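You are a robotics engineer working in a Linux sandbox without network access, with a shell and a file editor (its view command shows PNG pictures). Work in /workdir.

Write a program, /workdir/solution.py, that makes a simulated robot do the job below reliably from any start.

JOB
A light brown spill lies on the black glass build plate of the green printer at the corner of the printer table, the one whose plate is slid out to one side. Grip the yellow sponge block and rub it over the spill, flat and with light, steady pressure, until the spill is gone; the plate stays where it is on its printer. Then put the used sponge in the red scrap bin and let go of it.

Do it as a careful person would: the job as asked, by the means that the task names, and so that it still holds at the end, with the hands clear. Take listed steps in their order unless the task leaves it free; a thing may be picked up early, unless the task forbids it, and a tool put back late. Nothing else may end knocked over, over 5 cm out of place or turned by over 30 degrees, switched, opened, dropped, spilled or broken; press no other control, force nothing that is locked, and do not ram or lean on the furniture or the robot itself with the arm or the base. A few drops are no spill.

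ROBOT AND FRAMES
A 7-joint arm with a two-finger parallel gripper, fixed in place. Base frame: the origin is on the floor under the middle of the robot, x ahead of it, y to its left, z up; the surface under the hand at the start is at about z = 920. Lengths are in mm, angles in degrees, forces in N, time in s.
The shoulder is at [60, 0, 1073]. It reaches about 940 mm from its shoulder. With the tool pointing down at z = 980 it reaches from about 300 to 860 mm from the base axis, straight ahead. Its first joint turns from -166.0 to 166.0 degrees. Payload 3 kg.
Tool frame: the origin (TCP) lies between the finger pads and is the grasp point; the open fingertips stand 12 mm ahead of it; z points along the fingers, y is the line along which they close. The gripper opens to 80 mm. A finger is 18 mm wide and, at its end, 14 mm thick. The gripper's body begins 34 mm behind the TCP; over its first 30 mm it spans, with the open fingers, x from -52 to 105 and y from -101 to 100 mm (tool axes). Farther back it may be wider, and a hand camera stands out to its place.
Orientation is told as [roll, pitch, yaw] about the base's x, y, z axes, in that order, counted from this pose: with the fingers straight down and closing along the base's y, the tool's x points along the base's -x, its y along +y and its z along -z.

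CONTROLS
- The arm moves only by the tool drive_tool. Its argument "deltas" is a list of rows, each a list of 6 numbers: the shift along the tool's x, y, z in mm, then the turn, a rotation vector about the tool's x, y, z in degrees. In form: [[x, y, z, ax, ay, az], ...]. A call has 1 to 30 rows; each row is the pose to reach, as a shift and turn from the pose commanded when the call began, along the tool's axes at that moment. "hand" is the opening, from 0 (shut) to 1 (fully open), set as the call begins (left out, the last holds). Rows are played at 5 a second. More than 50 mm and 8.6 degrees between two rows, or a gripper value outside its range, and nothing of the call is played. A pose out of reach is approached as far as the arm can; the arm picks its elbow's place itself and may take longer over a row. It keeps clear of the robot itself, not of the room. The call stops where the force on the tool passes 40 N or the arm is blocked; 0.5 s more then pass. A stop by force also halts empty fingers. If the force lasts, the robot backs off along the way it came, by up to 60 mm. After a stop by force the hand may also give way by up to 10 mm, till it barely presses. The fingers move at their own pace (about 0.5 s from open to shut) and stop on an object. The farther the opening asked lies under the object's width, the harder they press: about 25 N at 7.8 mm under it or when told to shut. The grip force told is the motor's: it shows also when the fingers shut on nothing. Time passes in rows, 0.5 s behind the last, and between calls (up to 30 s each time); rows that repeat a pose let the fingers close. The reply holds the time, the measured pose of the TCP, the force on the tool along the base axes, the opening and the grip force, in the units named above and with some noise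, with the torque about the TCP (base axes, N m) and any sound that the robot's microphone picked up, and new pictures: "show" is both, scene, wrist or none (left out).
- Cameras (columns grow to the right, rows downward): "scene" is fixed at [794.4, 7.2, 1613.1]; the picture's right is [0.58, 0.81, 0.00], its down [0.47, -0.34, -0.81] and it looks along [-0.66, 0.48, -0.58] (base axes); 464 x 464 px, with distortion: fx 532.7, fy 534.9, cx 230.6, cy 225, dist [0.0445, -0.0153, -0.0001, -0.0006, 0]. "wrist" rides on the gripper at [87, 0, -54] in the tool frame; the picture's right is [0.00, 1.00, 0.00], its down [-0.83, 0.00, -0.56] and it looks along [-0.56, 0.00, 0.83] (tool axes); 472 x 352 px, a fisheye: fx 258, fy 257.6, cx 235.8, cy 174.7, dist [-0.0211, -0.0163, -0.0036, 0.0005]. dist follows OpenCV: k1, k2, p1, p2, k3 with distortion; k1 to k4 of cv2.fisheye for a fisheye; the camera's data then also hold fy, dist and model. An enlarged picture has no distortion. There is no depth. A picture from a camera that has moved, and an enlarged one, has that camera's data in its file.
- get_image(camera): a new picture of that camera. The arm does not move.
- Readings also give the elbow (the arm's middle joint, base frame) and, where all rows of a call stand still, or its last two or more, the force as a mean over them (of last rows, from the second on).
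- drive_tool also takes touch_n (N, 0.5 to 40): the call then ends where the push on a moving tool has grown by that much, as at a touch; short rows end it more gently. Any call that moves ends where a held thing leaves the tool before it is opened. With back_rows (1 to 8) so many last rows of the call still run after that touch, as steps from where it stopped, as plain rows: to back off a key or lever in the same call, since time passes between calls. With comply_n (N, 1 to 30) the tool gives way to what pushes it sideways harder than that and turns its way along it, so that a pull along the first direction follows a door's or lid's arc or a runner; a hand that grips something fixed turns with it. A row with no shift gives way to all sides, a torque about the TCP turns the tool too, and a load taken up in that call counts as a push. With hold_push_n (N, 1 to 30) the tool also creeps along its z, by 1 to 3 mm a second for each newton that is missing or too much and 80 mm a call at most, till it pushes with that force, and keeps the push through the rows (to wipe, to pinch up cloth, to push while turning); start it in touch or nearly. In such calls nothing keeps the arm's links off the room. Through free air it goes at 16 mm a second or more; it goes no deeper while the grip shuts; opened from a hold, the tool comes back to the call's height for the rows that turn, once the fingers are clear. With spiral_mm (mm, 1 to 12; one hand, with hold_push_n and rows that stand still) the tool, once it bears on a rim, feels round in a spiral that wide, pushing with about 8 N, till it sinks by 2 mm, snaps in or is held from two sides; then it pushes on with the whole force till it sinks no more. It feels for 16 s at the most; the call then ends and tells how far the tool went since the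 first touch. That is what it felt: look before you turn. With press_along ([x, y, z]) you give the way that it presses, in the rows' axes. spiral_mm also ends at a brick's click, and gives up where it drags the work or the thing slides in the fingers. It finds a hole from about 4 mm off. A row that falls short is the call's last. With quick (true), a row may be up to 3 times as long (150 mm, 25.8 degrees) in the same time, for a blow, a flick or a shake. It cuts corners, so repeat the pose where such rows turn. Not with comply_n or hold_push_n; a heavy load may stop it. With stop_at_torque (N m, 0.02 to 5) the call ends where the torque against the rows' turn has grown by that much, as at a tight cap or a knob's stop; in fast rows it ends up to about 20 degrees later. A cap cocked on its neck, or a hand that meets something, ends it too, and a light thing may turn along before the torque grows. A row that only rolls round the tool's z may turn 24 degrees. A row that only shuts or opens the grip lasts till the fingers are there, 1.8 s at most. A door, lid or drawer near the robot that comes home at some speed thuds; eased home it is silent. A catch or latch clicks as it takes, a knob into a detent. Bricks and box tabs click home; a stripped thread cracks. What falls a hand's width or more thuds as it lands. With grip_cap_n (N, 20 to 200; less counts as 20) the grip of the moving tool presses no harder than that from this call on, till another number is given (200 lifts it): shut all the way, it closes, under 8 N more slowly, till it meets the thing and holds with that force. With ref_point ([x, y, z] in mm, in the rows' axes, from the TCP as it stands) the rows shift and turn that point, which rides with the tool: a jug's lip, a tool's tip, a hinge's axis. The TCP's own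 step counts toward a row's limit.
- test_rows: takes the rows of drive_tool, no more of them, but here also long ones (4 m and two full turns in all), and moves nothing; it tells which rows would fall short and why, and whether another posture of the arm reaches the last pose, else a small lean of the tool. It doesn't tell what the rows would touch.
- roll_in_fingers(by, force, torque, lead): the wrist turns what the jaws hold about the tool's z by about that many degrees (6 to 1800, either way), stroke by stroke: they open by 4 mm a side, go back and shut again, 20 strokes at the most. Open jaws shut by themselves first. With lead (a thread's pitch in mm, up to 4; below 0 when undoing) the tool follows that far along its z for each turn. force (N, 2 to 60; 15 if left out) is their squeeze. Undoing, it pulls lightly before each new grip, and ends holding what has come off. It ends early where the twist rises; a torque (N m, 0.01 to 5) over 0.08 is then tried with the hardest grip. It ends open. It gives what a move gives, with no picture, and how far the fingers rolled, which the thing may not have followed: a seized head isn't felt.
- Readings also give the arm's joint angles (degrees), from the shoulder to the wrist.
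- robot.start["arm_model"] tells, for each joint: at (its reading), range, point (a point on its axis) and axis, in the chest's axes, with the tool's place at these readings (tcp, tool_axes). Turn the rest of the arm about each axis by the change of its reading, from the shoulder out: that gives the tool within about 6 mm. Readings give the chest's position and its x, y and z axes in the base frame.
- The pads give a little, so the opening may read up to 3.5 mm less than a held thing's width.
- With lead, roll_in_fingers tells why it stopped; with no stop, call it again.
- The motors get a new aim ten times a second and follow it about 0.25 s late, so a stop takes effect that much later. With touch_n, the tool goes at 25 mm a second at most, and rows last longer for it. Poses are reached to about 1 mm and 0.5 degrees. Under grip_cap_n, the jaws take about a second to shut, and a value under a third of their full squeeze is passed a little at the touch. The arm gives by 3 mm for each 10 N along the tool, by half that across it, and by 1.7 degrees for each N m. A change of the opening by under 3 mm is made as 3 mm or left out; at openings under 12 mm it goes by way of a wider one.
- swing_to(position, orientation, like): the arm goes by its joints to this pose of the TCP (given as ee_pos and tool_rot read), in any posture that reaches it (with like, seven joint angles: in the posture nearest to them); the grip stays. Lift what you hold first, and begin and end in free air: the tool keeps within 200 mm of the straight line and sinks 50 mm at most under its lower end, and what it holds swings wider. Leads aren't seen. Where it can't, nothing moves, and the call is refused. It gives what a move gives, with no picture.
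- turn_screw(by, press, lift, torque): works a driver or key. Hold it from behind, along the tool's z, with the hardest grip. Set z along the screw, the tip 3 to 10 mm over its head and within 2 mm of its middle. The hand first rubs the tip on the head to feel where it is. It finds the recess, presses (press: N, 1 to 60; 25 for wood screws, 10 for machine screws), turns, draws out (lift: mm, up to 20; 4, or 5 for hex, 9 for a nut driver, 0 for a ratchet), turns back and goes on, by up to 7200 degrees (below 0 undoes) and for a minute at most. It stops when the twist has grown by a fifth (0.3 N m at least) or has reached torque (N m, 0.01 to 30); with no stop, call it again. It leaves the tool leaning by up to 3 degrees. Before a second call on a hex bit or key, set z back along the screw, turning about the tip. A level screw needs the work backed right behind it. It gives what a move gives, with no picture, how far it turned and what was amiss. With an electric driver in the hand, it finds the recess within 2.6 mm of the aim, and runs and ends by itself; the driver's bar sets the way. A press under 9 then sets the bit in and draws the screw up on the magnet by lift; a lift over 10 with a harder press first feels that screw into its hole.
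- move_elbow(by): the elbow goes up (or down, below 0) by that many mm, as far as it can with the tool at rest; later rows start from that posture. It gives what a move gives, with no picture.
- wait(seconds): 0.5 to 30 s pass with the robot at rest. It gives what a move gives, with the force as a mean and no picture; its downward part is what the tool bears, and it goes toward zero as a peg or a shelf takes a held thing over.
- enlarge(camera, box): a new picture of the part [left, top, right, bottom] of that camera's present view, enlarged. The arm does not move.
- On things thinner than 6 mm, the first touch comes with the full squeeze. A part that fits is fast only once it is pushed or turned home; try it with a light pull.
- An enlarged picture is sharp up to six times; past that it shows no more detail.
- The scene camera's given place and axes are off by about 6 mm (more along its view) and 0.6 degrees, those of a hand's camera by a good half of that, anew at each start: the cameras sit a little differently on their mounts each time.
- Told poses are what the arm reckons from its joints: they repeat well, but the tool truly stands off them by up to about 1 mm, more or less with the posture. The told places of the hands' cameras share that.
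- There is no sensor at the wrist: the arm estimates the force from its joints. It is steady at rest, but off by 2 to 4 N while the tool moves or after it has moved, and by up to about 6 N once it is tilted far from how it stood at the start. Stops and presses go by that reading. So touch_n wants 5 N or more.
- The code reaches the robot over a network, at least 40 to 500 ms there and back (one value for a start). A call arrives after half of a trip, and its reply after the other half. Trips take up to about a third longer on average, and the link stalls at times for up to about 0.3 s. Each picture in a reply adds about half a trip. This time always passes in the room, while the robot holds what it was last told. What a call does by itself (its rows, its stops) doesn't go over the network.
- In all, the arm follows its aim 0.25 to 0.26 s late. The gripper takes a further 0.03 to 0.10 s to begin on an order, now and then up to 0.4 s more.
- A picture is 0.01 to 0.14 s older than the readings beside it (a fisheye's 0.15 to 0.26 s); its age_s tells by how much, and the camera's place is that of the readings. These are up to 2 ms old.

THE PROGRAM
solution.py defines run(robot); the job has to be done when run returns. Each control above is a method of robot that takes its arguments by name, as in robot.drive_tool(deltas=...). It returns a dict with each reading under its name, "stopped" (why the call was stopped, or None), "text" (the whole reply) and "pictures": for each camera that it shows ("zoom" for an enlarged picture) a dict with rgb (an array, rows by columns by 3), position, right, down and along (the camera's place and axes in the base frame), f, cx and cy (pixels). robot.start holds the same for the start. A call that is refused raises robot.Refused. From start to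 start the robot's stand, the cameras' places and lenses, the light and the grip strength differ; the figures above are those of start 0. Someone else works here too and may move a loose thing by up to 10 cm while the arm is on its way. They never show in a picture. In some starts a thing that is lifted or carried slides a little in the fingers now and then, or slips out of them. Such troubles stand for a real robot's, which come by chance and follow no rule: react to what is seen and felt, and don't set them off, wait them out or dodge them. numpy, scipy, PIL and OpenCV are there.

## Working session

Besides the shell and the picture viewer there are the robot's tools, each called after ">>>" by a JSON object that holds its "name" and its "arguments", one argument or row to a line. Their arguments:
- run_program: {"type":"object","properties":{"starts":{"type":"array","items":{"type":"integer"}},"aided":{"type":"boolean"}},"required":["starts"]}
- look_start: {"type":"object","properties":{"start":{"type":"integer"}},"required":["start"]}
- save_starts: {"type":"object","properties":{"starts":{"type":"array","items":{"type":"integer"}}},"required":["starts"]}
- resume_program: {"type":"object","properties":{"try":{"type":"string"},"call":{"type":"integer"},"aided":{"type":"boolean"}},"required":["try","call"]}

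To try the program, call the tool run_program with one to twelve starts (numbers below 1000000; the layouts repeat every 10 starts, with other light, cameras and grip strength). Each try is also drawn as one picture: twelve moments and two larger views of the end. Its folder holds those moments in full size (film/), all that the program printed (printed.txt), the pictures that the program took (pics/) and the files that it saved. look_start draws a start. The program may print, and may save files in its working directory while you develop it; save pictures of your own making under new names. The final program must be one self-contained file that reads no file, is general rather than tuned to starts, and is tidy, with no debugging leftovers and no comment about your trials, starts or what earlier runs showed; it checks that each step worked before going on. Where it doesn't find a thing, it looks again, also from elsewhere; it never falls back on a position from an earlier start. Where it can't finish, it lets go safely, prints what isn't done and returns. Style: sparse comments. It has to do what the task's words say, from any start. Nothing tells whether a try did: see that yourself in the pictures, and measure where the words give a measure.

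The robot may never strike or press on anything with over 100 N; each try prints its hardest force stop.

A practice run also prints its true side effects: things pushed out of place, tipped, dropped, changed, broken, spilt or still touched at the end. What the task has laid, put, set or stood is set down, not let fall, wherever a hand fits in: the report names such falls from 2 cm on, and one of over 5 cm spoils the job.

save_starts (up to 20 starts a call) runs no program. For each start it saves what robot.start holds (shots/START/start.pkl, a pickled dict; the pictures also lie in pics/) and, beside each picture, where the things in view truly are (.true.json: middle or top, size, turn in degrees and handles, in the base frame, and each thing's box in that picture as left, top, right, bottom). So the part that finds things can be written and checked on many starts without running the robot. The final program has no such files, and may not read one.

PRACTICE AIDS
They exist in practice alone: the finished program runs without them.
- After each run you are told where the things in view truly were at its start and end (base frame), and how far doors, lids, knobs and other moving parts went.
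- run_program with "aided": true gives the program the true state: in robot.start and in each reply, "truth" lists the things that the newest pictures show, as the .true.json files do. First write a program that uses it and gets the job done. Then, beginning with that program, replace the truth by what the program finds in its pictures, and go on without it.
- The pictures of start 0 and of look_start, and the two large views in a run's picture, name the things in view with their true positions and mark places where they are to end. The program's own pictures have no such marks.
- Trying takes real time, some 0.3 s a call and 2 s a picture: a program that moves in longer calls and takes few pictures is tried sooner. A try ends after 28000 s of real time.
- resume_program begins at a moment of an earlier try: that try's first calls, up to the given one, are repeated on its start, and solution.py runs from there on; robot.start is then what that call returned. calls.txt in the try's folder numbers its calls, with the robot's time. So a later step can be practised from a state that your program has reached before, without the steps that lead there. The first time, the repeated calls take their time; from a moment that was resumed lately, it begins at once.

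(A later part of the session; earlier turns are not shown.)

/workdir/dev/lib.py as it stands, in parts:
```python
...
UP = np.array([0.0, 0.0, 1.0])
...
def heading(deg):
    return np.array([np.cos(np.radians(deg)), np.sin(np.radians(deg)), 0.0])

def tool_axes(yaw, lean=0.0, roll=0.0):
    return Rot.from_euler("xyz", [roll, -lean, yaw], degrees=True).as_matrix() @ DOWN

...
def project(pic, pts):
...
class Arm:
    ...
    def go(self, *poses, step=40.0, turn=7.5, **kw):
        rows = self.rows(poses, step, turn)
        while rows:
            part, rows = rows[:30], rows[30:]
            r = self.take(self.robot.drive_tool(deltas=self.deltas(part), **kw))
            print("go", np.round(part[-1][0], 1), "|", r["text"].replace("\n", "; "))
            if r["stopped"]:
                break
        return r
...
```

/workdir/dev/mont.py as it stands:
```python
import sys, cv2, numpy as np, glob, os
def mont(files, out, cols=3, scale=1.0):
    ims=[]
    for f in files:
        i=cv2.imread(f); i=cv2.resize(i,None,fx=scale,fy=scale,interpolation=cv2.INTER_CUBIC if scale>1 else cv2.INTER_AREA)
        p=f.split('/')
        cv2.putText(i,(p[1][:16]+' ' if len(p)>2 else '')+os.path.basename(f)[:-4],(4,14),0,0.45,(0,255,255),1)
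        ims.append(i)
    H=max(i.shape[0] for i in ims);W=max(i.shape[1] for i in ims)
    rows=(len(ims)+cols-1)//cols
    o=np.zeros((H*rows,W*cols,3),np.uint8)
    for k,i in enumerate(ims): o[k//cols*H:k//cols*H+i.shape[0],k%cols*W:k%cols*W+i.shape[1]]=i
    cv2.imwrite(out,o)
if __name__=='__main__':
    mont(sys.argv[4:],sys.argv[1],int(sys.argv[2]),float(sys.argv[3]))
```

View /tmp/m.png

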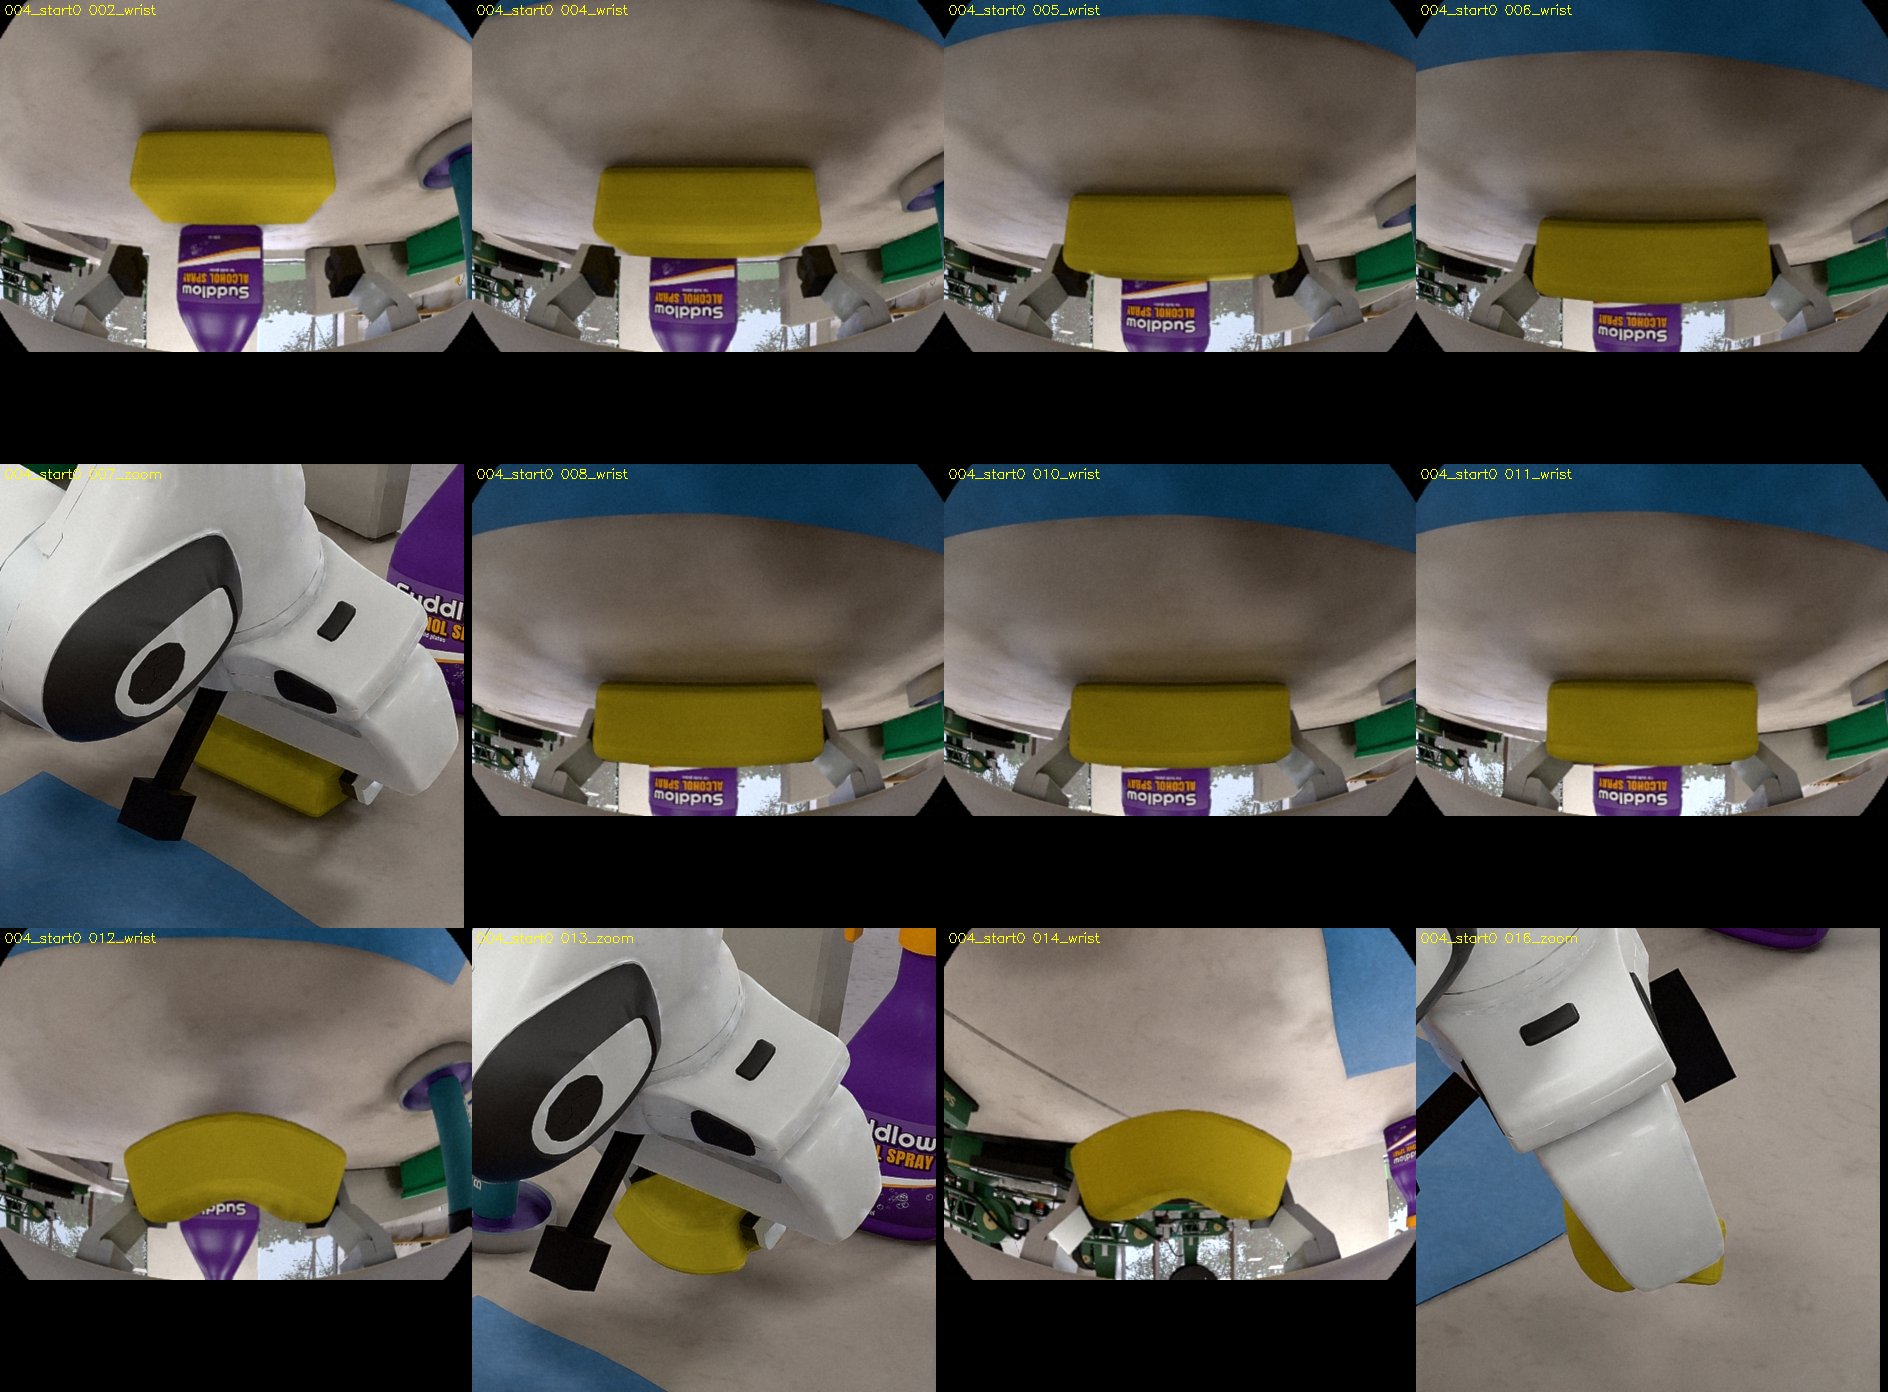

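```bash
cd /workdir; cat > dev/ecommon.py <<'EOF'

def truth(r, name="sponge"):
    for t in r.get("truth", []):
        if t["name"] == name:
            print("   TRUTH", {k: v for k, v in t.items() if k != "box"})
            return t

def zoom(robot, cam, pic, p, h):
    px = project(pic, [p])[0]
    H, W = pic["rgb"].shape[:2]
    x, y = int(np.clip(px[0], h, W - h)), int(np.clip(px[1], h, H - h))
    return robot.enlarge(camera=cam, box=[x-h, y-h, x+h, y+h])

def rest(a, s=0.6):
    r = a.robot.wait(seconds=s)
    print("   rest", r["ee_pos"], r["ft_force"], r["torque"], r["gripper_width"], r["grip_force"])
    return r
EOF
cat > dev/e3.py <<'EOF'

def run(robot):
    a = Arm(robot)
    sc = robot.start["pictures"]["scene"]
    s = np.array([60, 890, 941.0])
    R = tool_axes(100, 30)
    a.go(([120, 600, 1230], tool_axes(60, 0)), ([120, 740, 1150], tool_axes(90, 10)), ([70, 830, 1050], R), (s + [0, -5, 35], R))
    r = a.go((s, R), step=5)
    r = a.go((a.p, R), (a.p, R), hand=66 / 80)
    r = a.go((s + [0, -20, 50], R), step=10, show="wrist"); truth(r)
    r = a.go(([300, 660, 990], R), step=25, show="wrist"); truth(r)
    r = a.go(([300, 660, 941], R), step=8, show="wrist"); truth(r)
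    r = a.go((a.p, R), (a.p, R), hand=1)
    r = a.go(([300, 655, 1020], R), step=10, show="wrist"); truth(r)
    R = tool_axes(10, 20)
    r = a.go(([300, 655, 1020], R), show="wrist"); t = truth(r)
    s = np.array([*t["centre"][:2], 945.0])
    r = a.go((s, R), step=10, show="wrist"); truth(r)
    r = a.go((a.p, R), (a.p, R), hand=44 / 80, show="wrist"); truth(r)
    r = a.go((s, R), (s, R), hand=36 / 80, show="wrist"); truth(r)
    r = a.go((s + [0, 0, 60], R), step=10, show="wrist"); truth(r)
    zoom(robot, "scene", sc, a.p, 40)
    u = heading(-125); v = heading(-35); c = np.array([586, 452, 1015.])
    R = tool_axes(55, 20)
    r = a.go(([330, 560, 1080], tool_axes(20, 20)), (c + 110 * u + 50 * UP, R), step=30, show="both"); truth(r)
    r = a.go((c + 50 * u - 35 * v + 20 * UP, R), step=20, show="both"); truth(r)
    rest(a)
    for d in (8, 4, 2, 0, -2, -4):
        r = a.go((c + 50 * u - 35 * v + d * UP, R), step=2, show="wrist"); truth(r)
        rest(a)
    r = a.go((c + 50 * u + 0 * v - 4 * UP, R), step=6, show="both"); truth(r)
    r = a.go((c + 50 * u + 35 * v - 4 * UP, R), step=6, show="both"); truth(r)
    rest(a)
    r = a.go((c + 50 * u + 35 * v + 30 * UP, R), (c + 40 * u + 90 * UP, R), step=15, show="both"); truth(r)
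EOF
cat dev/lib.py dev/ecommon.py dev/e3.py > solution.py
python3 - <<'EOF'
s=open('/workdir/dev/lib.py').read()
s=s.replace('''print("go", np.round(part[-1][0], 1), "|", r["text"].replace("\\n", "; "))''','''print("go", np.round(part[-1][0], 1), r["time"], r["ee_pos"], r["tool_rot"], "F", r["ft_force"], "w", r["gripper_width"], r["grip_force"], r["stopped"] or "")''')
open('/workdir/dev/lib.py','w').write(s)
EOF
cat dev/lib.py dev/ecommon.py dev/e3.py > solution.py
```

```text
(no output)
```

>>> {"name": "run_program", "arguments": {
  "starts": [0],
  "aided": true
}}

```text
start 0: the program ran to its end; ended at 56 s after 33 calls; force stops 0; side effects: bench sponge is still touched; picture: runs/005_start0/film.png
truly, at the start (base frame, mm): sponge middle [60.0, 890.0, 934.0]; scrap bin top [100.0, 460.0, 924.0], turned 0.0 degrees; scrap bin middle [100.0, 460.0, 955.0], turned 0.0 degrees; filament tangle middle [101.0, 455.0, 931.0], turned 47.0 degrees; curved visor middle [-133.0, 628.0, 1010.0], turned -4.0 degrees; microfibre cloth middle [92.0, 703.0, 921.0], its own corners [[-1.0, 593.0, 921.0], [196.0, 608.0, 921.0], [182.0, 806.0, 921.0], [-15.0, 791.0, 921.0]], 100% lying open; headband middle [-130.0, 669.0, 926.0], turned -4.0 degrees
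truly, at the end (base frame, mm): sponge middle [559.0, 414.0, 1106.0]; scrap bin top [100.0, 460.0, 924.0], turned 0.0 degrees; printer one feed wheel middle [606.0, 530.0, 1108.0], turned to -0.0 degrees (shut 0.0, open 360.0); glass build plate middle [587.0, 452.0, 988.0], turned -125.0 degrees; printer one bed middle [586.0, 452.0, 981.0], slid to 75.0 (shut 0.0, open 75.0); printer one idler lever middle [624.0, 532.0, 1130.0], turned to -0.0 degrees (shut 0.0, open 50.0); printer one arm middle [716.0, 406.0, 1105.0], slid to -0.0 (shut 0.0, open 62.0); printer one lift carriage middle [744.0, 407.0, 1106.0], slid to 40.0 (shut 0.0, open 40.0); memory stick middle [497.0, 547.0, 977.0], turned -125.0 degrees; printer one print button middle [528.0, 575.0, 960.0], slid to -0.0 (shut 0.0, open 3.0); printer one home button middle [544.0, 598.0, 960.0], slid to -0.0 (shut 0.0, open 3.0); filament spool middle [725.0, 379.0, 1280.0], turned 145.0 degrees; printer one heat button middle [560.0, 621.0, 960.0], slid to -0.0 (shut 0.0, open 3.0); printer one power switch middle [813.0, 348.0, 973.0], turned to 50.0 degrees (shut 0.0, open 50.0); printer two arm middle [757.0, 717.0, 1065.0], slid to -0.0 (shut 0.0, open 62.0); headband middle [672.0, 826.0, 996.0], turned 54.0 degrees
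truly, parts that move: alcohol spray trigger turns from 0 (shut) to 20 (open) degrees: -0 at the start, -0 to -0 on the way, -0 at the end; printer one print button slides from 0 (shut) to 3 (open) mm: -0 at the start, -0 to -0 on the way, -0 at the end; printer one bed slides from 0 (shut) to 75 (open) mm: 75 at the start, 75 to 75 on the way, 75 at the end; printer two print button slides from 0 (shut) to 3 (open) mm: -0 at the start, -0 to -0 on the way, -0 at the end; printer two feed wheel turns from 0 (shut) to 360 (open) degrees: 0 at the start, 0 to 0 on the way, 0 at the end; printer two bed slides from 0 (shut) to 75 (open) mm: 0 at the start, 0 to 0 on the way, 0 at the end; printer two idler lever turns from 0 (shut) to 50 (open) degrees: -0 at the start, -0 to -0 on the way, -0 at the end; printer one home button slides from 0 (shut) to 3 (open) mm: -0 at the start, -0 to -0 on the way, -0 at the end
3.0}
   rest [528.2, 431.3, 1019.7] [1.7, -0.3, 5.0] [-0.08, -0.05, -0.05] 38.2 6.7
go [ 528.7  431.1 1017. ] 41.4 [528.3, 431.6, 1017.3] [-0.2, -20.1, 55.6] F [1.8, -1.8, 6.3] w 38.2 6.7 
   TRUTH {'name': 'sponge', 'centre': [525.0, 428.0, 1004.0], 'corners': [[513.0, 464.0, 1000.0], [487.0, 432.0, 1001.0], [541.0, 394.0, 1001.0], [562.0, 429.0, 997.0]], 'top_z': 1021.0}
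   rest [528.3, 431.6, 1016.8] [1.9, -1.7, 5.8] [0.06, 0.13, 0.04] 38.2 7.1
go [ 528.7  431.1 1015. ] 43.6 [528.2, 430.8, 1015.1] [0.3, -19.8, 54.7] F [1.4, -1.5, 6.0] w 38.5 7.2 
   TRUTH {'name': 'sponge', 'centre': [525.0, 428.0, 1004.0], 'corners': [[516.0, 463.0, 999.0], [487.0, 432.0, 999.0], [540.0, 393.0, 999.0], [561.0, 430.0, 994.0]], 'top_z': 1019.0}
   rest [528.2, 430.8, 1014.9] [1.3, -1.4, 5.7] [0.03, -0.08, -0.05] 38.5 7.6
go [ 528.7  431.1 1013. ] 45.8 [528.8, 431.3, 1013.6] [-0.2, -20.2, 55.0] F [0.9, -1.5, 6.2] w 38.5 7.3 
   TRUTH {'name': 'sponge', 'centre': [525.0, 428.0, 1003.0], 'corners': [[518.0, 463.0, 997.0], [488.0, 432.0, 998.0], [540.0, 393.0, 998.0], [560.0, 431.0, 993.0]], 'top_z': 1018.0}
   rest [528.8, 431.2, 1013.4] [1.0, -1.5, 5.9] [0.04, 0.16, 0.07] 38.5 7.8
go [ 528.7  431.1 1011. ] 47.9 [528.7, 431.0, 1011.8] [-0.1, -20.0, 55.0] F [0.3, -1.1, 8.5] w 38.9 7.9 
   TRUTH {'name': 'sponge', 'centre': [525.0, 427.0, 1003.0], 'corners': [[520.0, 462.0, 997.0], [488.0, 432.0, 997.0], [540.0, 393.0, 998.0], [559.0, 433.0, 999.0]], 'top_z': 1019.0}
   rest [528.6, 431.1, 1011.6] [0.3, -1.3, 8.2] [-0.13, 0.01, -0.02] 38.9 7.8
go [ 557.3  411.  1011. ] 50.9 [556.6, 411.5, 1009.4] [0.3, -20.0, 55.0] F [-1.5, 2.7, 7.0] w 38.5 8.1 
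   TRUTH {'name': 'sponge', 'centre': [552.0, 407.0, 1005.0], 'corners': [[549.0, 441.0, 1006.0], [516.0, 411.0, 995.0], [562.0, 374.0, 1008.0], [585.0, 413.0, 1010.0]], 'top_z': 1026.0}
go [ 586.  391. 1011.] 52.7 [586.9, 390.0, 1008.3] [0.1, -19.8, 55.1] F [0.2, 0.5, 0.3] w 37.4 4.8 
   TRUTH {'name': 'sponge', 'centre': [582.0, 385.0, 1010.0], 'corners': [[581.0, 418.0, 1003.0], [550.0, 385.0, 1002.0], [590.0, 353.0, 1010.0], [614.0, 393.0, 1008.0]], 'top_z': 1035.0}
   rest [586.9, 390.0, 1008.5] [0.2, 0.4, 0.0] [-0.18, -0.08, -0.06] 37.4 5.4
go [ 563.1  419.2 1105. ] 56.2 [563.5, 419.6, 1104.9] [0.0, -19.9, 55.1] F [3.6, -2.1, -1.0] w 37.4 5.1 
   TRUTH {'name': 'sponge', 'centre': [559.0, 414.0, 1106.0], 'corners': [[558.0, 448.0, 1100.0], [527.0, 411.0, 1109.0], [567.0, 382.0, 1106.0], [591.0, 422.0, 1105.0]], 'top_z': 1131.0}
```

```bash
cd /workdir; head -32 runs/005_start0/printed.txt | sed "s/'name': 'sponge', //" ; P=runs/005_start0/pics; ls $P/*.png | wc -l; python3 dev/mont.py /tmp/m.png 5 0.8 $(ls $P/*_wrist.png $P/*zoom.png| sort | tail -n +2)
```

```text
go [ 60. 885. 976.] 4.9 [59.2, 884.8, 976.5] [0.2, -29.8, 100.0] F [1.5, -1.7, 0.8] w 79.9 0.0 
go [ 60. 890. 941.] 7.1 [60.7, 890.7, 941.4] [-0.2, -30.1, 100.2] F [0.7, -1.7, 2.0] w 79.9 0.1 
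go [ 60.7 890.7 941.4] 8.1 [60.9, 890.8, 941.5] [-0.2, -30.1, 100.2] F [0.5, -1.1, 2.2] w 65.9 3.7 
go [ 60. 870. 991.] 9.9 [59.6, 869.8, 989.6] [0.1, -29.9, 99.9] F [0.6, -1.8, 0.0] w 65.5 3.3 
   TRUTH {'centre': [59.0, 869.0, 979.0], 'corners': [[90.0, 898.0, 970.0], [20.0, 885.0, 976.0], [26.0, 841.0, 976.0], [99.0, 854.0, 970.0]], 'top_z': 995.0}
go [300. 660. 990.] 13.1 [298.4, 659.3, 989.9] [0.1, -30.0, 100.0] F [0.6, -2.8, 0.4] w 65.5 2.8 
   TRUTH {'centre': [298.0, 658.0, 979.0], 'corners': [[329.0, 687.0, 971.0], [259.0, 675.0, 977.0], [265.0, 630.0, 977.0], [338.0, 643.0, 971.0]], 'top_z': 995.0}
go [300. 660. 941.] 15.1 [300.6, 660.1, 941.0] [0.0, -30.1, 100.0] F [1.3, -0.5, 2.7] w 65.9 3.6 
   TRUTH {'centre': [300.0, 659.0, 934.0], 'corners': [[330.0, 688.0, 931.0], [262.0, 676.0, 929.0], [268.0, 631.0, 929.0], [340.0, 644.0, 931.0]], 'top_z': 948.0}
go [300.6 660.1 941. ] 16.1 [300.5, 660.0, 941.0] [0.0, -30.1, 99.5] F [1.1, -0.5, 1.3] w 79.9 0.3 
go [ 300.  655. 1020.] 18.3 [300.8, 655.2, 1019.5] [0.1, -30.1, 100.0] F [0.1, 0.3, -0.3] w 79.9 0.4 
   TRUTH {'centre': [300.0, 654.0, 1013.0], 'corners': [[334.0, 684.0, 1009.0], [259.0, 671.0, 1007.0], [267.0, 625.0, 1007.0], [342.0, 638.0, 1010.0]], 'top_z': 1026.0}
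go [ 300.  655. 1020.] 21.5 [299.8, 655.2, 1020.4] [-0.2, -20.4, 10.3] F [1.2, -0.6, -1.9] w 79.9 0.4 
   TRUTH {'centre': [298.0, 655.0, 1013.0], 'corners': [[314.0, 696.0, 1013.0], [268.0, 688.0, 1011.0], [281.0, 613.0, 1014.0], [327.0, 622.0, 1016.0]], 'top_z': 1030.0}
go [298. 655. 945.] 23.7 [297.1, 654.9, 945.0] [-0.2, -19.9, 10.2] F [1.5, -0.4, -0.5] w 79.9 0.4 
   TRUTH {'centre': [295.0, 655.0, 938.0], 'corners': [[312.0, 696.0, 937.0], [265.0, 688.0, 936.0], [278.0, 613.0, 939.0], [325.0, 621.0, 940.0]], 'top_z': 955.0}
go [297.1 654.9 945. ] 25.2 [297.5, 654.9, 945.5] [0.3, -19.8, 9.6] F [1.5, 0.2, 1.4] w 45.4 6.2 
   TRUTH {'centre': [294.0, 654.0, 936.0], 'corners': [[311.0, 687.0, 932.0], [269.0, 683.0, 933.0], [282.0, 616.0, 931.0], [320.0, 629.0, 926.0]], 'top_z': 954.0}
go [298. 655. 945.] 26.2 [297.5, 655.0, 945.9] [-0.1, -20.2, 10.2] F [1.9, -2.1, 3.0] w 38.5 7.6 
   TRUTH {'centre': [294.0, 654.0, 936.0], 'corners': [[310.0, 686.0, 926.0], [270.0, 683.0, 934.0], [280.0, 620.0, 935.0], [319.0, 631.0, 928.0]], 'top_z': 954.0}
go [ 298.  655. 1005.] 28.1 [298.4, 654.5, 1003.1] [-0.1, -20.1, 10.2] F [1.5, 0.0, -2.1] w 36.7 3.1 
   TRUTH {'centre': [295.0, 655.0, 979.0], 'corners': [[310.0, 689.0, 982.0], [270.0, 682.0, 980.0], [282.0, 618.0, 981.0], [320.0, 626.0, 982.0]], 'top_z': 998.0}
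go [ 522.9  361.9 1065. ] 32.1 [522.5, 361.5, 1064.2] [0.4, -19.9, 54.3] F [1.1, -0.6, -1.7] w 36.7 3.2 
   TRUTH {'centre': [519.0, 360.0, 1038.0], 'corners': [[502.0, 396.0, 1038.0], [483.0, 360.0, 1041.0], [535.0, 324.0, 1043.0], [558.0, 357.0, 1042.0]], 'top_z': 1060.0}
go [ 528.7  431.1 1035. ] 33.6 [528.4, 430.9, 1035.0] [-0.2, -19.9, 55.4] F [0.7, -2.6, 0.7] w 36.7 3.6 
   TRUTH {'centre': [525.0, 428.0, 1012.0], 'corners': [[508.0, 463.0, 1007.0], [488.0, 429.0, 1014.0], [543.0, 393.0, 1017.0], [564.0, 425.0, 1014.0]], 'top_z': 1034.0}
   rest [528.3, 430.8, 1034.8] [0.2, -2.1, 1.3] [-0.05, -0.23, -0.01] 36.7 4.0
go [ 528.7  431.1 1023. ] 36.8 [529.1, 431.3, 1024.5] [-0.2, -20.3, 54.9] F [0.4, -1.2, 6.6] w 37.4 4.9 
   TRUTH {'centre': [525.0, 428.0, 1007.0], 'corners': [[508.0, 463.0, 1000.0], [488.0, 431.0, 1007.0], [541.0, 393.0, 1008.0], [564.0, 425.0, 1005.0]], 'top_z': 1027.0}
   rest [529.1, 431.3, 1024.3] [0.5, -1.2, 6.3] [0.01, -0.04, 0.05] 37.4 5.6
go [ 528.7  431.1 1019. ] 39.2 [528.2, 431.2, 1020.0] [0.3, -19.9, 54.8] F [1.7, -0.5, 5.3] w 37.8 6.2 
   TRUTH {'centre': [525.0, 428.0, 1005.0], 'corners': [[511.0, 464.0, 1003.0], [487.0, 432.0, 1004.0], [541.0, 393.0, 1003.0], [563.0, 426.0, 1000.0]], 'top_z': 1023.0}
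28
```

View /tmp/m.png

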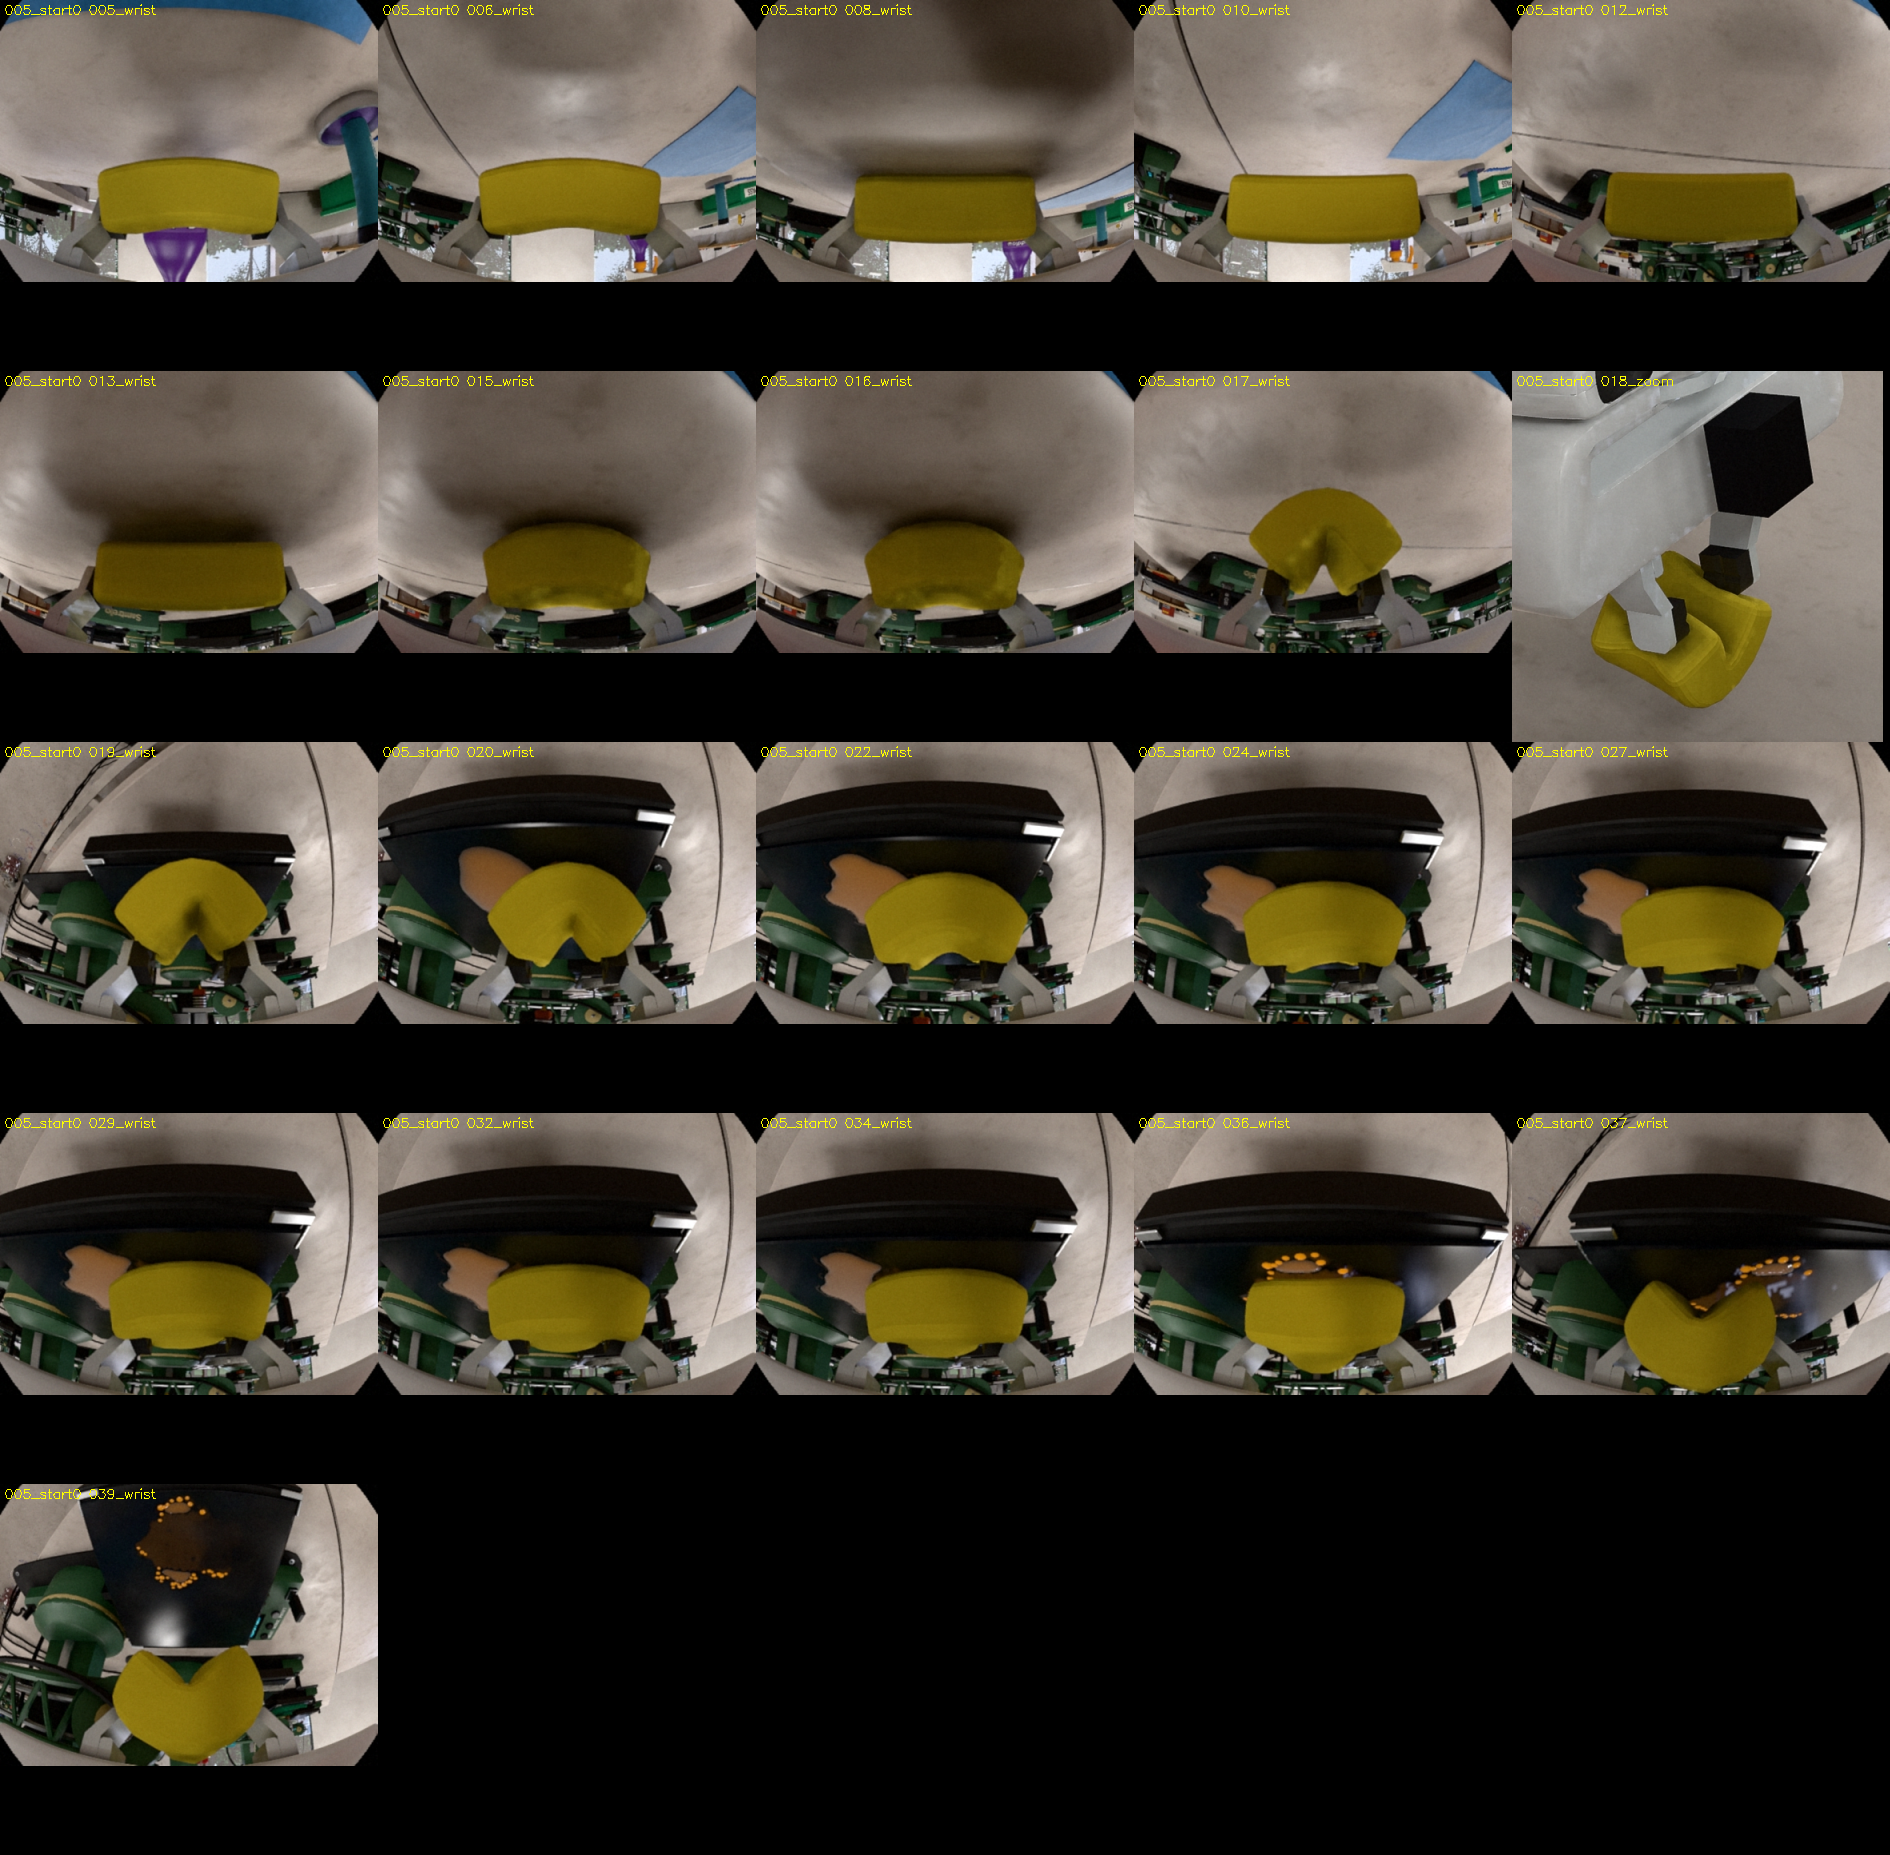

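```bash
cd /workdir; cat > dev/e4.py <<'EOF'

def run(robot):
    a = Arm(robot)
    sc = robot.start["pictures"]["scene"]
    s = np.array([60, 884, 954.0])
    R = tool_axes(100, 30)
    a.go(([120, 600, 1230], tool_axes(60, 0)), ([120, 740, 1150], tool_axes(90, 10)), ([70, 830, 1050], R), (s + [0, -5, 30], R), hand=20 / 80)
    rest(a)
    r = a.go((s, R), step=6, show="wrist"); truth(r); rest(a)
    zoom(robot, "scene", sc, s + [0, -20, 20], 50)
    r = a.go(([70, 865, 954], tool_axes(120, 30)), step=5, turn=4, show="wrist"); truth(r)
    r = a.go(([85, 848, 954], tool_axes(155, 30)), step=5, turn=4, show="wrist"); truth(r)
    zoom(robot, "scene", sc, s + [0, -20, 20], 50)
    r = a.go((a.p + 50 * UP, a.R), step=10, show="wrist"); truth(r)
    r = a.go(([70, 820, 1040], tool_axes(70, 22)), show="wrist"); t = truth(r)
    c = np.array(t["corners"]); e = [c[0] - c[1] + c[3] - c[2], c[1] - c[2] + c[0] - c[3]]
    e = max(e, key=np.linalg.norm); yaw = np.degrees(np.arctan2(e[1], e[0])) % 180
    print("yaw", yaw)
    R = tool_axes(yaw, 22)
    s = np.array([*t["centre"][:2], 941.0])
    r = a.go((s + 40 * UP, R), (s, R), step=10, show="wrist"); truth(r)
    r = a.go((a.p, R), (a.p, R), hand=42 / 80, show="wrist"); truth(r)
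    r = a.go((s + [0, -20, 60], R), step=10, show="wrist"); truth(r)
    zoom(robot, "scene", sc, a.p, 40)
    for w in (36, 30):
        r = a.go((a.p, R), (a.p, R), hand=w / 80, show="wrist"); truth(r)
        zoom(robot, "scene", sc, a.p, 40)
EOF
cat dev/lib.py dev/ecommon.py dev/e4.py > solution.py
```

```text
(no output)
```

>>> {"name": "run_program", "arguments": {
  "starts": [0],
  "aided": true
}}

```text
start 0: the program ran to its end; ended at 24 s after 18 calls; force stops 0; side effects: none; picture: runs/006_start0/film.png
truly, at the start (base frame, mm): sponge middle [60.0, 890.0, 934.0]; scrap bin top [100.0, 460.0, 924.0], turned 0.0 degrees; scrap bin middle [100.0, 460.0, 955.0], turned 0.0 degrees; filament tangle middle [101.0, 455.0, 931.0], turned 47.0 degrees; curved visor middle [-133.0, 628.0, 1010.0], turned -4.0 degrees; microfibre cloth middle [92.0, 703.0, 921.0], its own corners [[-1.0, 593.0, 921.0], [196.0, 608.0, 921.0], [182.0, 806.0, 921.0], [-15.0, 791.0, 921.0]], 100% lying open; headband middle [-130.0, 669.0, 926.0], turned -4.0 degrees
truly, at the end (base frame, mm): sponge middle [60.0, 888.0, 934.0]; scrap bin top [100.0, 460.0, 924.0], turned 0.0 degrees; bed glue dauber middle [-70.0, 850.0, 972.0], turned 0.0 degrees; glue dish middle [-70.0, 850.0, 926.0], turned 0.0 degrees; microfibre cloth middle [92.0, 703.0, 921.0], its own corners [[-1.0, 593.0, 921.0], [196.0, 608.0, 921.0], [182.0, 806.0, 921.0], [-15.0, 791.0, 921.0]], 100% lying open; alcohol spray middle [40.0, 1030.0, 1032.0], turned 20.0 degrees; alcohol spray trigger middle [11.0, 1020.0, 1100.0], turned to -0.0 degrees (shut 0.0, open 20.0); headband middle [-130.0, 669.0, 926.0], turned -4.0 degrees; curved visor middle [-133.0, 628.0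, 1010.0], turned -4.0 degrees; ear saver strip middle [-230.0, 860.0, 921.0], turned 3.0 degrees; scrap bin middle [100.0, 460.0, 955.0], turned 0.0 degrees; filament tangle middle [101.0, 455.0, 931.0], turned 47.0 degrees; curved visor middle [-308.0, 648.0, 1010.0], turned 3.0 degrees; test cube middle [-360.0, 830.0, 930.0], turned 12.0 degrees
truly, parts that move: alcohol spray trigger turns from 0 (shut) to 20 (open) degrees: -0 at the start, -0 to -0 on the way, -0 at the end
65.4, 955.2] [0.0, -30.5, 119.9] F [-1.5, 0.1, 8.0] w 19.4 0.0 
   TRUTH {'name': 'sponge', 'centre': [63.0, 879.0, 936.0], 'corners': [[86.0, 917.0, 934.0], [20.0, 889.0, 945.0], [37.0, 841.0, 934.0], [107.0, 871.0, 931.0]], 'top_z': 962.0}
go [ 85. 848. 954.] 13.3 [83.1, 851.1, 952.6] [0.0, -29.8, 147.9] F [0.8, -2.2, 4.4] w 19.4 0.6 
   TRUTH {'name': 'sponge', 'centre': [65.0, 870.0, 941.0], 'corners': [[85.0, 910.0, 945.0], [25.0, 874.0, 958.0], [44.0, 831.0, 938.0], [108.0, 865.0, 930.0]], 'top_z': 973.0}
go [  83.1  851.1 1002.6] 14.8 [82.4, 848.7, 979.3] [0.3, -29.7, 147.7] F [1.6, -2.6, 1.0] w 19.4 0.1 
   TRUTH {'name': 'sponge', 'centre': [60.0, 888.0, 934.0], 'corners': [[93.0, 919.0, 931.0], [18.0, 903.0, 937.0], [28.0, 858.0, 937.0], [102.0, 873.0, 940.0]], 'top_z': 948.0}
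go [  70.  820. 1040.] 17.8 [70.4, 819.3, 1039.4] [0.0, -22.0, 69.6] F [0.5, -1.9, -1.0] w 19.4 0.0 
   TRUTH {'name': 'sponge', 'centre': [60.0, 888.0, 934.0], 'corners': [[93.0, 919.0, 931.0], [18.0, 903.0, 937.0], [28.0, 858.0, 937.0], [102.0, 873.0, 940.0]], 'top_z': 948.0}
yaw 11.752932250664148
go [ 60. 888. 941.] 19.4 [64.7, 848.9, 1014.0] [0.2, -21.9, 44.6] F [1.3, -2.0, 0.3] w 19.4 0.0 
   TRUTH {'name': 'sponge', 'centre': [60.0, 888.0, 934.0], 'corners': [[93.0, 919.0, 931.0], [18.0, 903.0, 937.0], [28.0, 858.0, 937.0], [102.0, 873.0, 940.0]], 'top_z': 948.0}
go [  64.7  848.9 1014. ] 20.7 [65.0, 847.9, 1013.9] [0.2, -21.9, 43.6] F [1.3, -0.5, -0.3] w 41.8 0.0 
   TRUTH {'name': 'sponge', 'centre': [60.0, 888.0, 934.0], 'corners': [[93.0, 919.0, 931.0], [18.0, 903.0, 937.0], [28.0, 858.0, 937.0], [102.0, 873.0, 940.0]], 'top_z': 948.0}
go [  60.  868. 1001.] 21.6 [64.9, 847.6, 1013.5] [0.2, -21.9, 43.1] F [1.4, -0.7, -0.3] w 41.8 0.0 
   TRUTH {'name': 'sponge', 'centre': [60.0, 888.0, 934.0], 'corners': [[93.0, 919.0, 931.0], [18.0, 903.0, 937.0], [28.0, 858.0, 937.0], [102.0, 873.0, 940.0]], 'top_z': 948.0}
go [  64.9  847.6 1013.5] 22.8 [65.4, 846.6, 1013.8] [0.2, -22.0, 41.9] F [1.5, -0.6, -0.3] w 35.6 0.0 
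   TRUTH {'name': 'sponge', 'centre': [60.0, 888.0, 934.0], 'corners': [[93.0, 919.0, 931.0], [18.0, 903.0, 937.0], [28.0, 858.0, 937.0], [102.0, 873.0, 940.0]], 'top_z': 948.0}
go [  65.4  846.6 1013.8] 23.7 [65.7, 845.3, 1013.7] [0.2, -21.9, 40.9] F [1.0, -0.2, -0.1] w 29.5 0.0 
   TRUTH {'name': 'sponge', 'centre': [60.0, 888.0, 934.0], 'corners': [[93.0, 919.0, 931.0], [18.0, 903.0, 937.0], [28.0, 858.0, 937.0], [102.0, 873.0, 940.0]], 'top_z': 948.0}
```

```bash
cd /workdir; head -7 runs/006_start0/printed.txt | sed "s/'name': 'sponge', //" ; P=runs/006_start0/pics; python3 dev/mont.py /tmp/m.png 3 1 $(ls $P/*_wrist.png $P/*zoom.png| sort | tail -n +2 | head -6)
```

```text
go [ 60. 879. 984.] 4.9 [59.3, 878.6, 984.4] [-0.1, -30.0, 100.0] F [1.8, -1.6, 0.2] w 19.4 0.0 
   rest [59.4, 878.5, 984.3] [1.8, -1.4, 0.3] [-0.01, -0.01, 0.1] 19.4 0.0
go [ 60. 884. 954.] 8.0 [60.1, 884.6, 957.6] [-0.1, -30.2, 100.0] F [1.5, -1.6, 4.2] w 19.4 0.1 
   TRUTH {'centre': [60.0, 890.0, 933.0], 'corners': [[93.0, 920.0, 931.0], [18.0, 907.0, 928.0], [26.0, 860.0, 928.0], [102.0, 874.0, 931.0]], 'top_z': 947.0}
   rest [60.0, 884.6, 957.7] [1.6, -1.5, 4.2] [-0.17, -0.06, 0.12] 19.4 0.1
go [ 70. 865. 954.] 11.1 [69.7, 865.4, 955.2] [0.0, -30.5, 119.9] F [-1.5, 0.1, 8.0] w 19.4 0.0 
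   TRUTH {'centre': [63.0, 879.0, 936.0], 'corners': [[86.0, 917.0, 934.0], [20.0, 889.0, 945.0], [37.0, 841.0, 934.0], [107.0, 871.0, 931.0]], 'top_z': 962.0}
```

View /tmp/m.png

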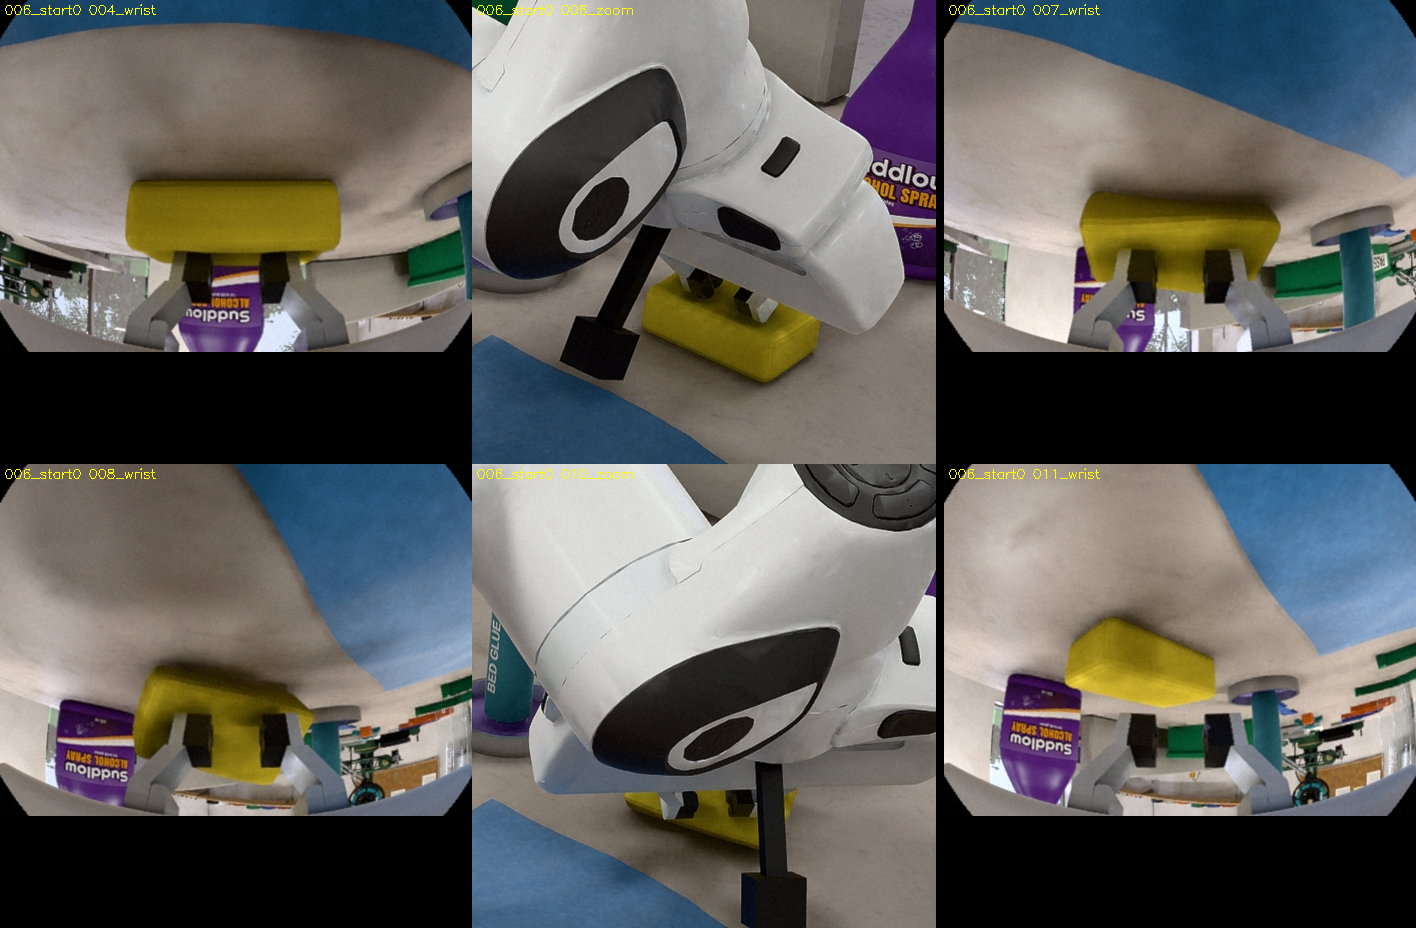

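```bash
cd /workdir; cat > dev/e5.py <<'EOF'

def run(robot):
    import builtins
    a = Arm(robot)
    out = []
    global print
    print = lambda *x: None
    seen = {}
    def note(r, tag):
        for t in r["truth"]:
            if "centre" not in t or t["name"] in ("curved visor", "headband", "filament spool", "glass build plate"):
                continue
            k = t["name"]
            if k in seen and np.linalg.norm(np.subtract(t["centre"], seen[k]["centre"])) > 3 and np.linalg.norm(np.subtract(t["centre"], seen[k]["centre"])) < 150:
                out.append(f"{tag} t={r['time']} {k} moved {seen[k]['centre']} -> {t['centre']} {t.get('corners', t.get('yaw'))}")
            seen[k] = t
    note(robot.start, "start")
    s = np.array(seen["sponge"]["centre"]); off = s - [60, 890, 934]
    note(a.go(([200, 560, 1230] + off, tool_axes(60, 0)), show="both"), "mid")
    note(a.go(([110, 740, 1150] + off, tool_axes(90, 10)), show="wrist"), "view")
    s = np.array(seen["sponge"]["centre"])
    note(a.go((s + [0, -50, 110], tool_axes(95, 25)), show="wrist"), "hover")
    s = np.array(seen["sponge"]["centre"])
    note(a.go((s + [0, -15, 55], tool_axes(95, 30)), show="wrist"), "near")
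    note(a.go((s + [0, -80, 140], tool_axes(95, 25)), ([330, 560, 1180] + off, tool_axes(40, 10)), show="wrist"), "back")
    note(a.go(([480, 380, 1150] + off, tool_axes(45, 15)), show="both"), "plate")
    note(a.go(([180, 460, 1150] + off, tool_axes(60, 0)), show="both"), "bin")
    note(a.go(([100, 460, 1040] + off, tool_axes(90, 0)), show="wrist"), "bin2")
    builtins.print("\n".join(out))
EOF
cat dev/lib.py dev/ecommon.py dev/e5.py > solution.py
```

```text
(no output)
```

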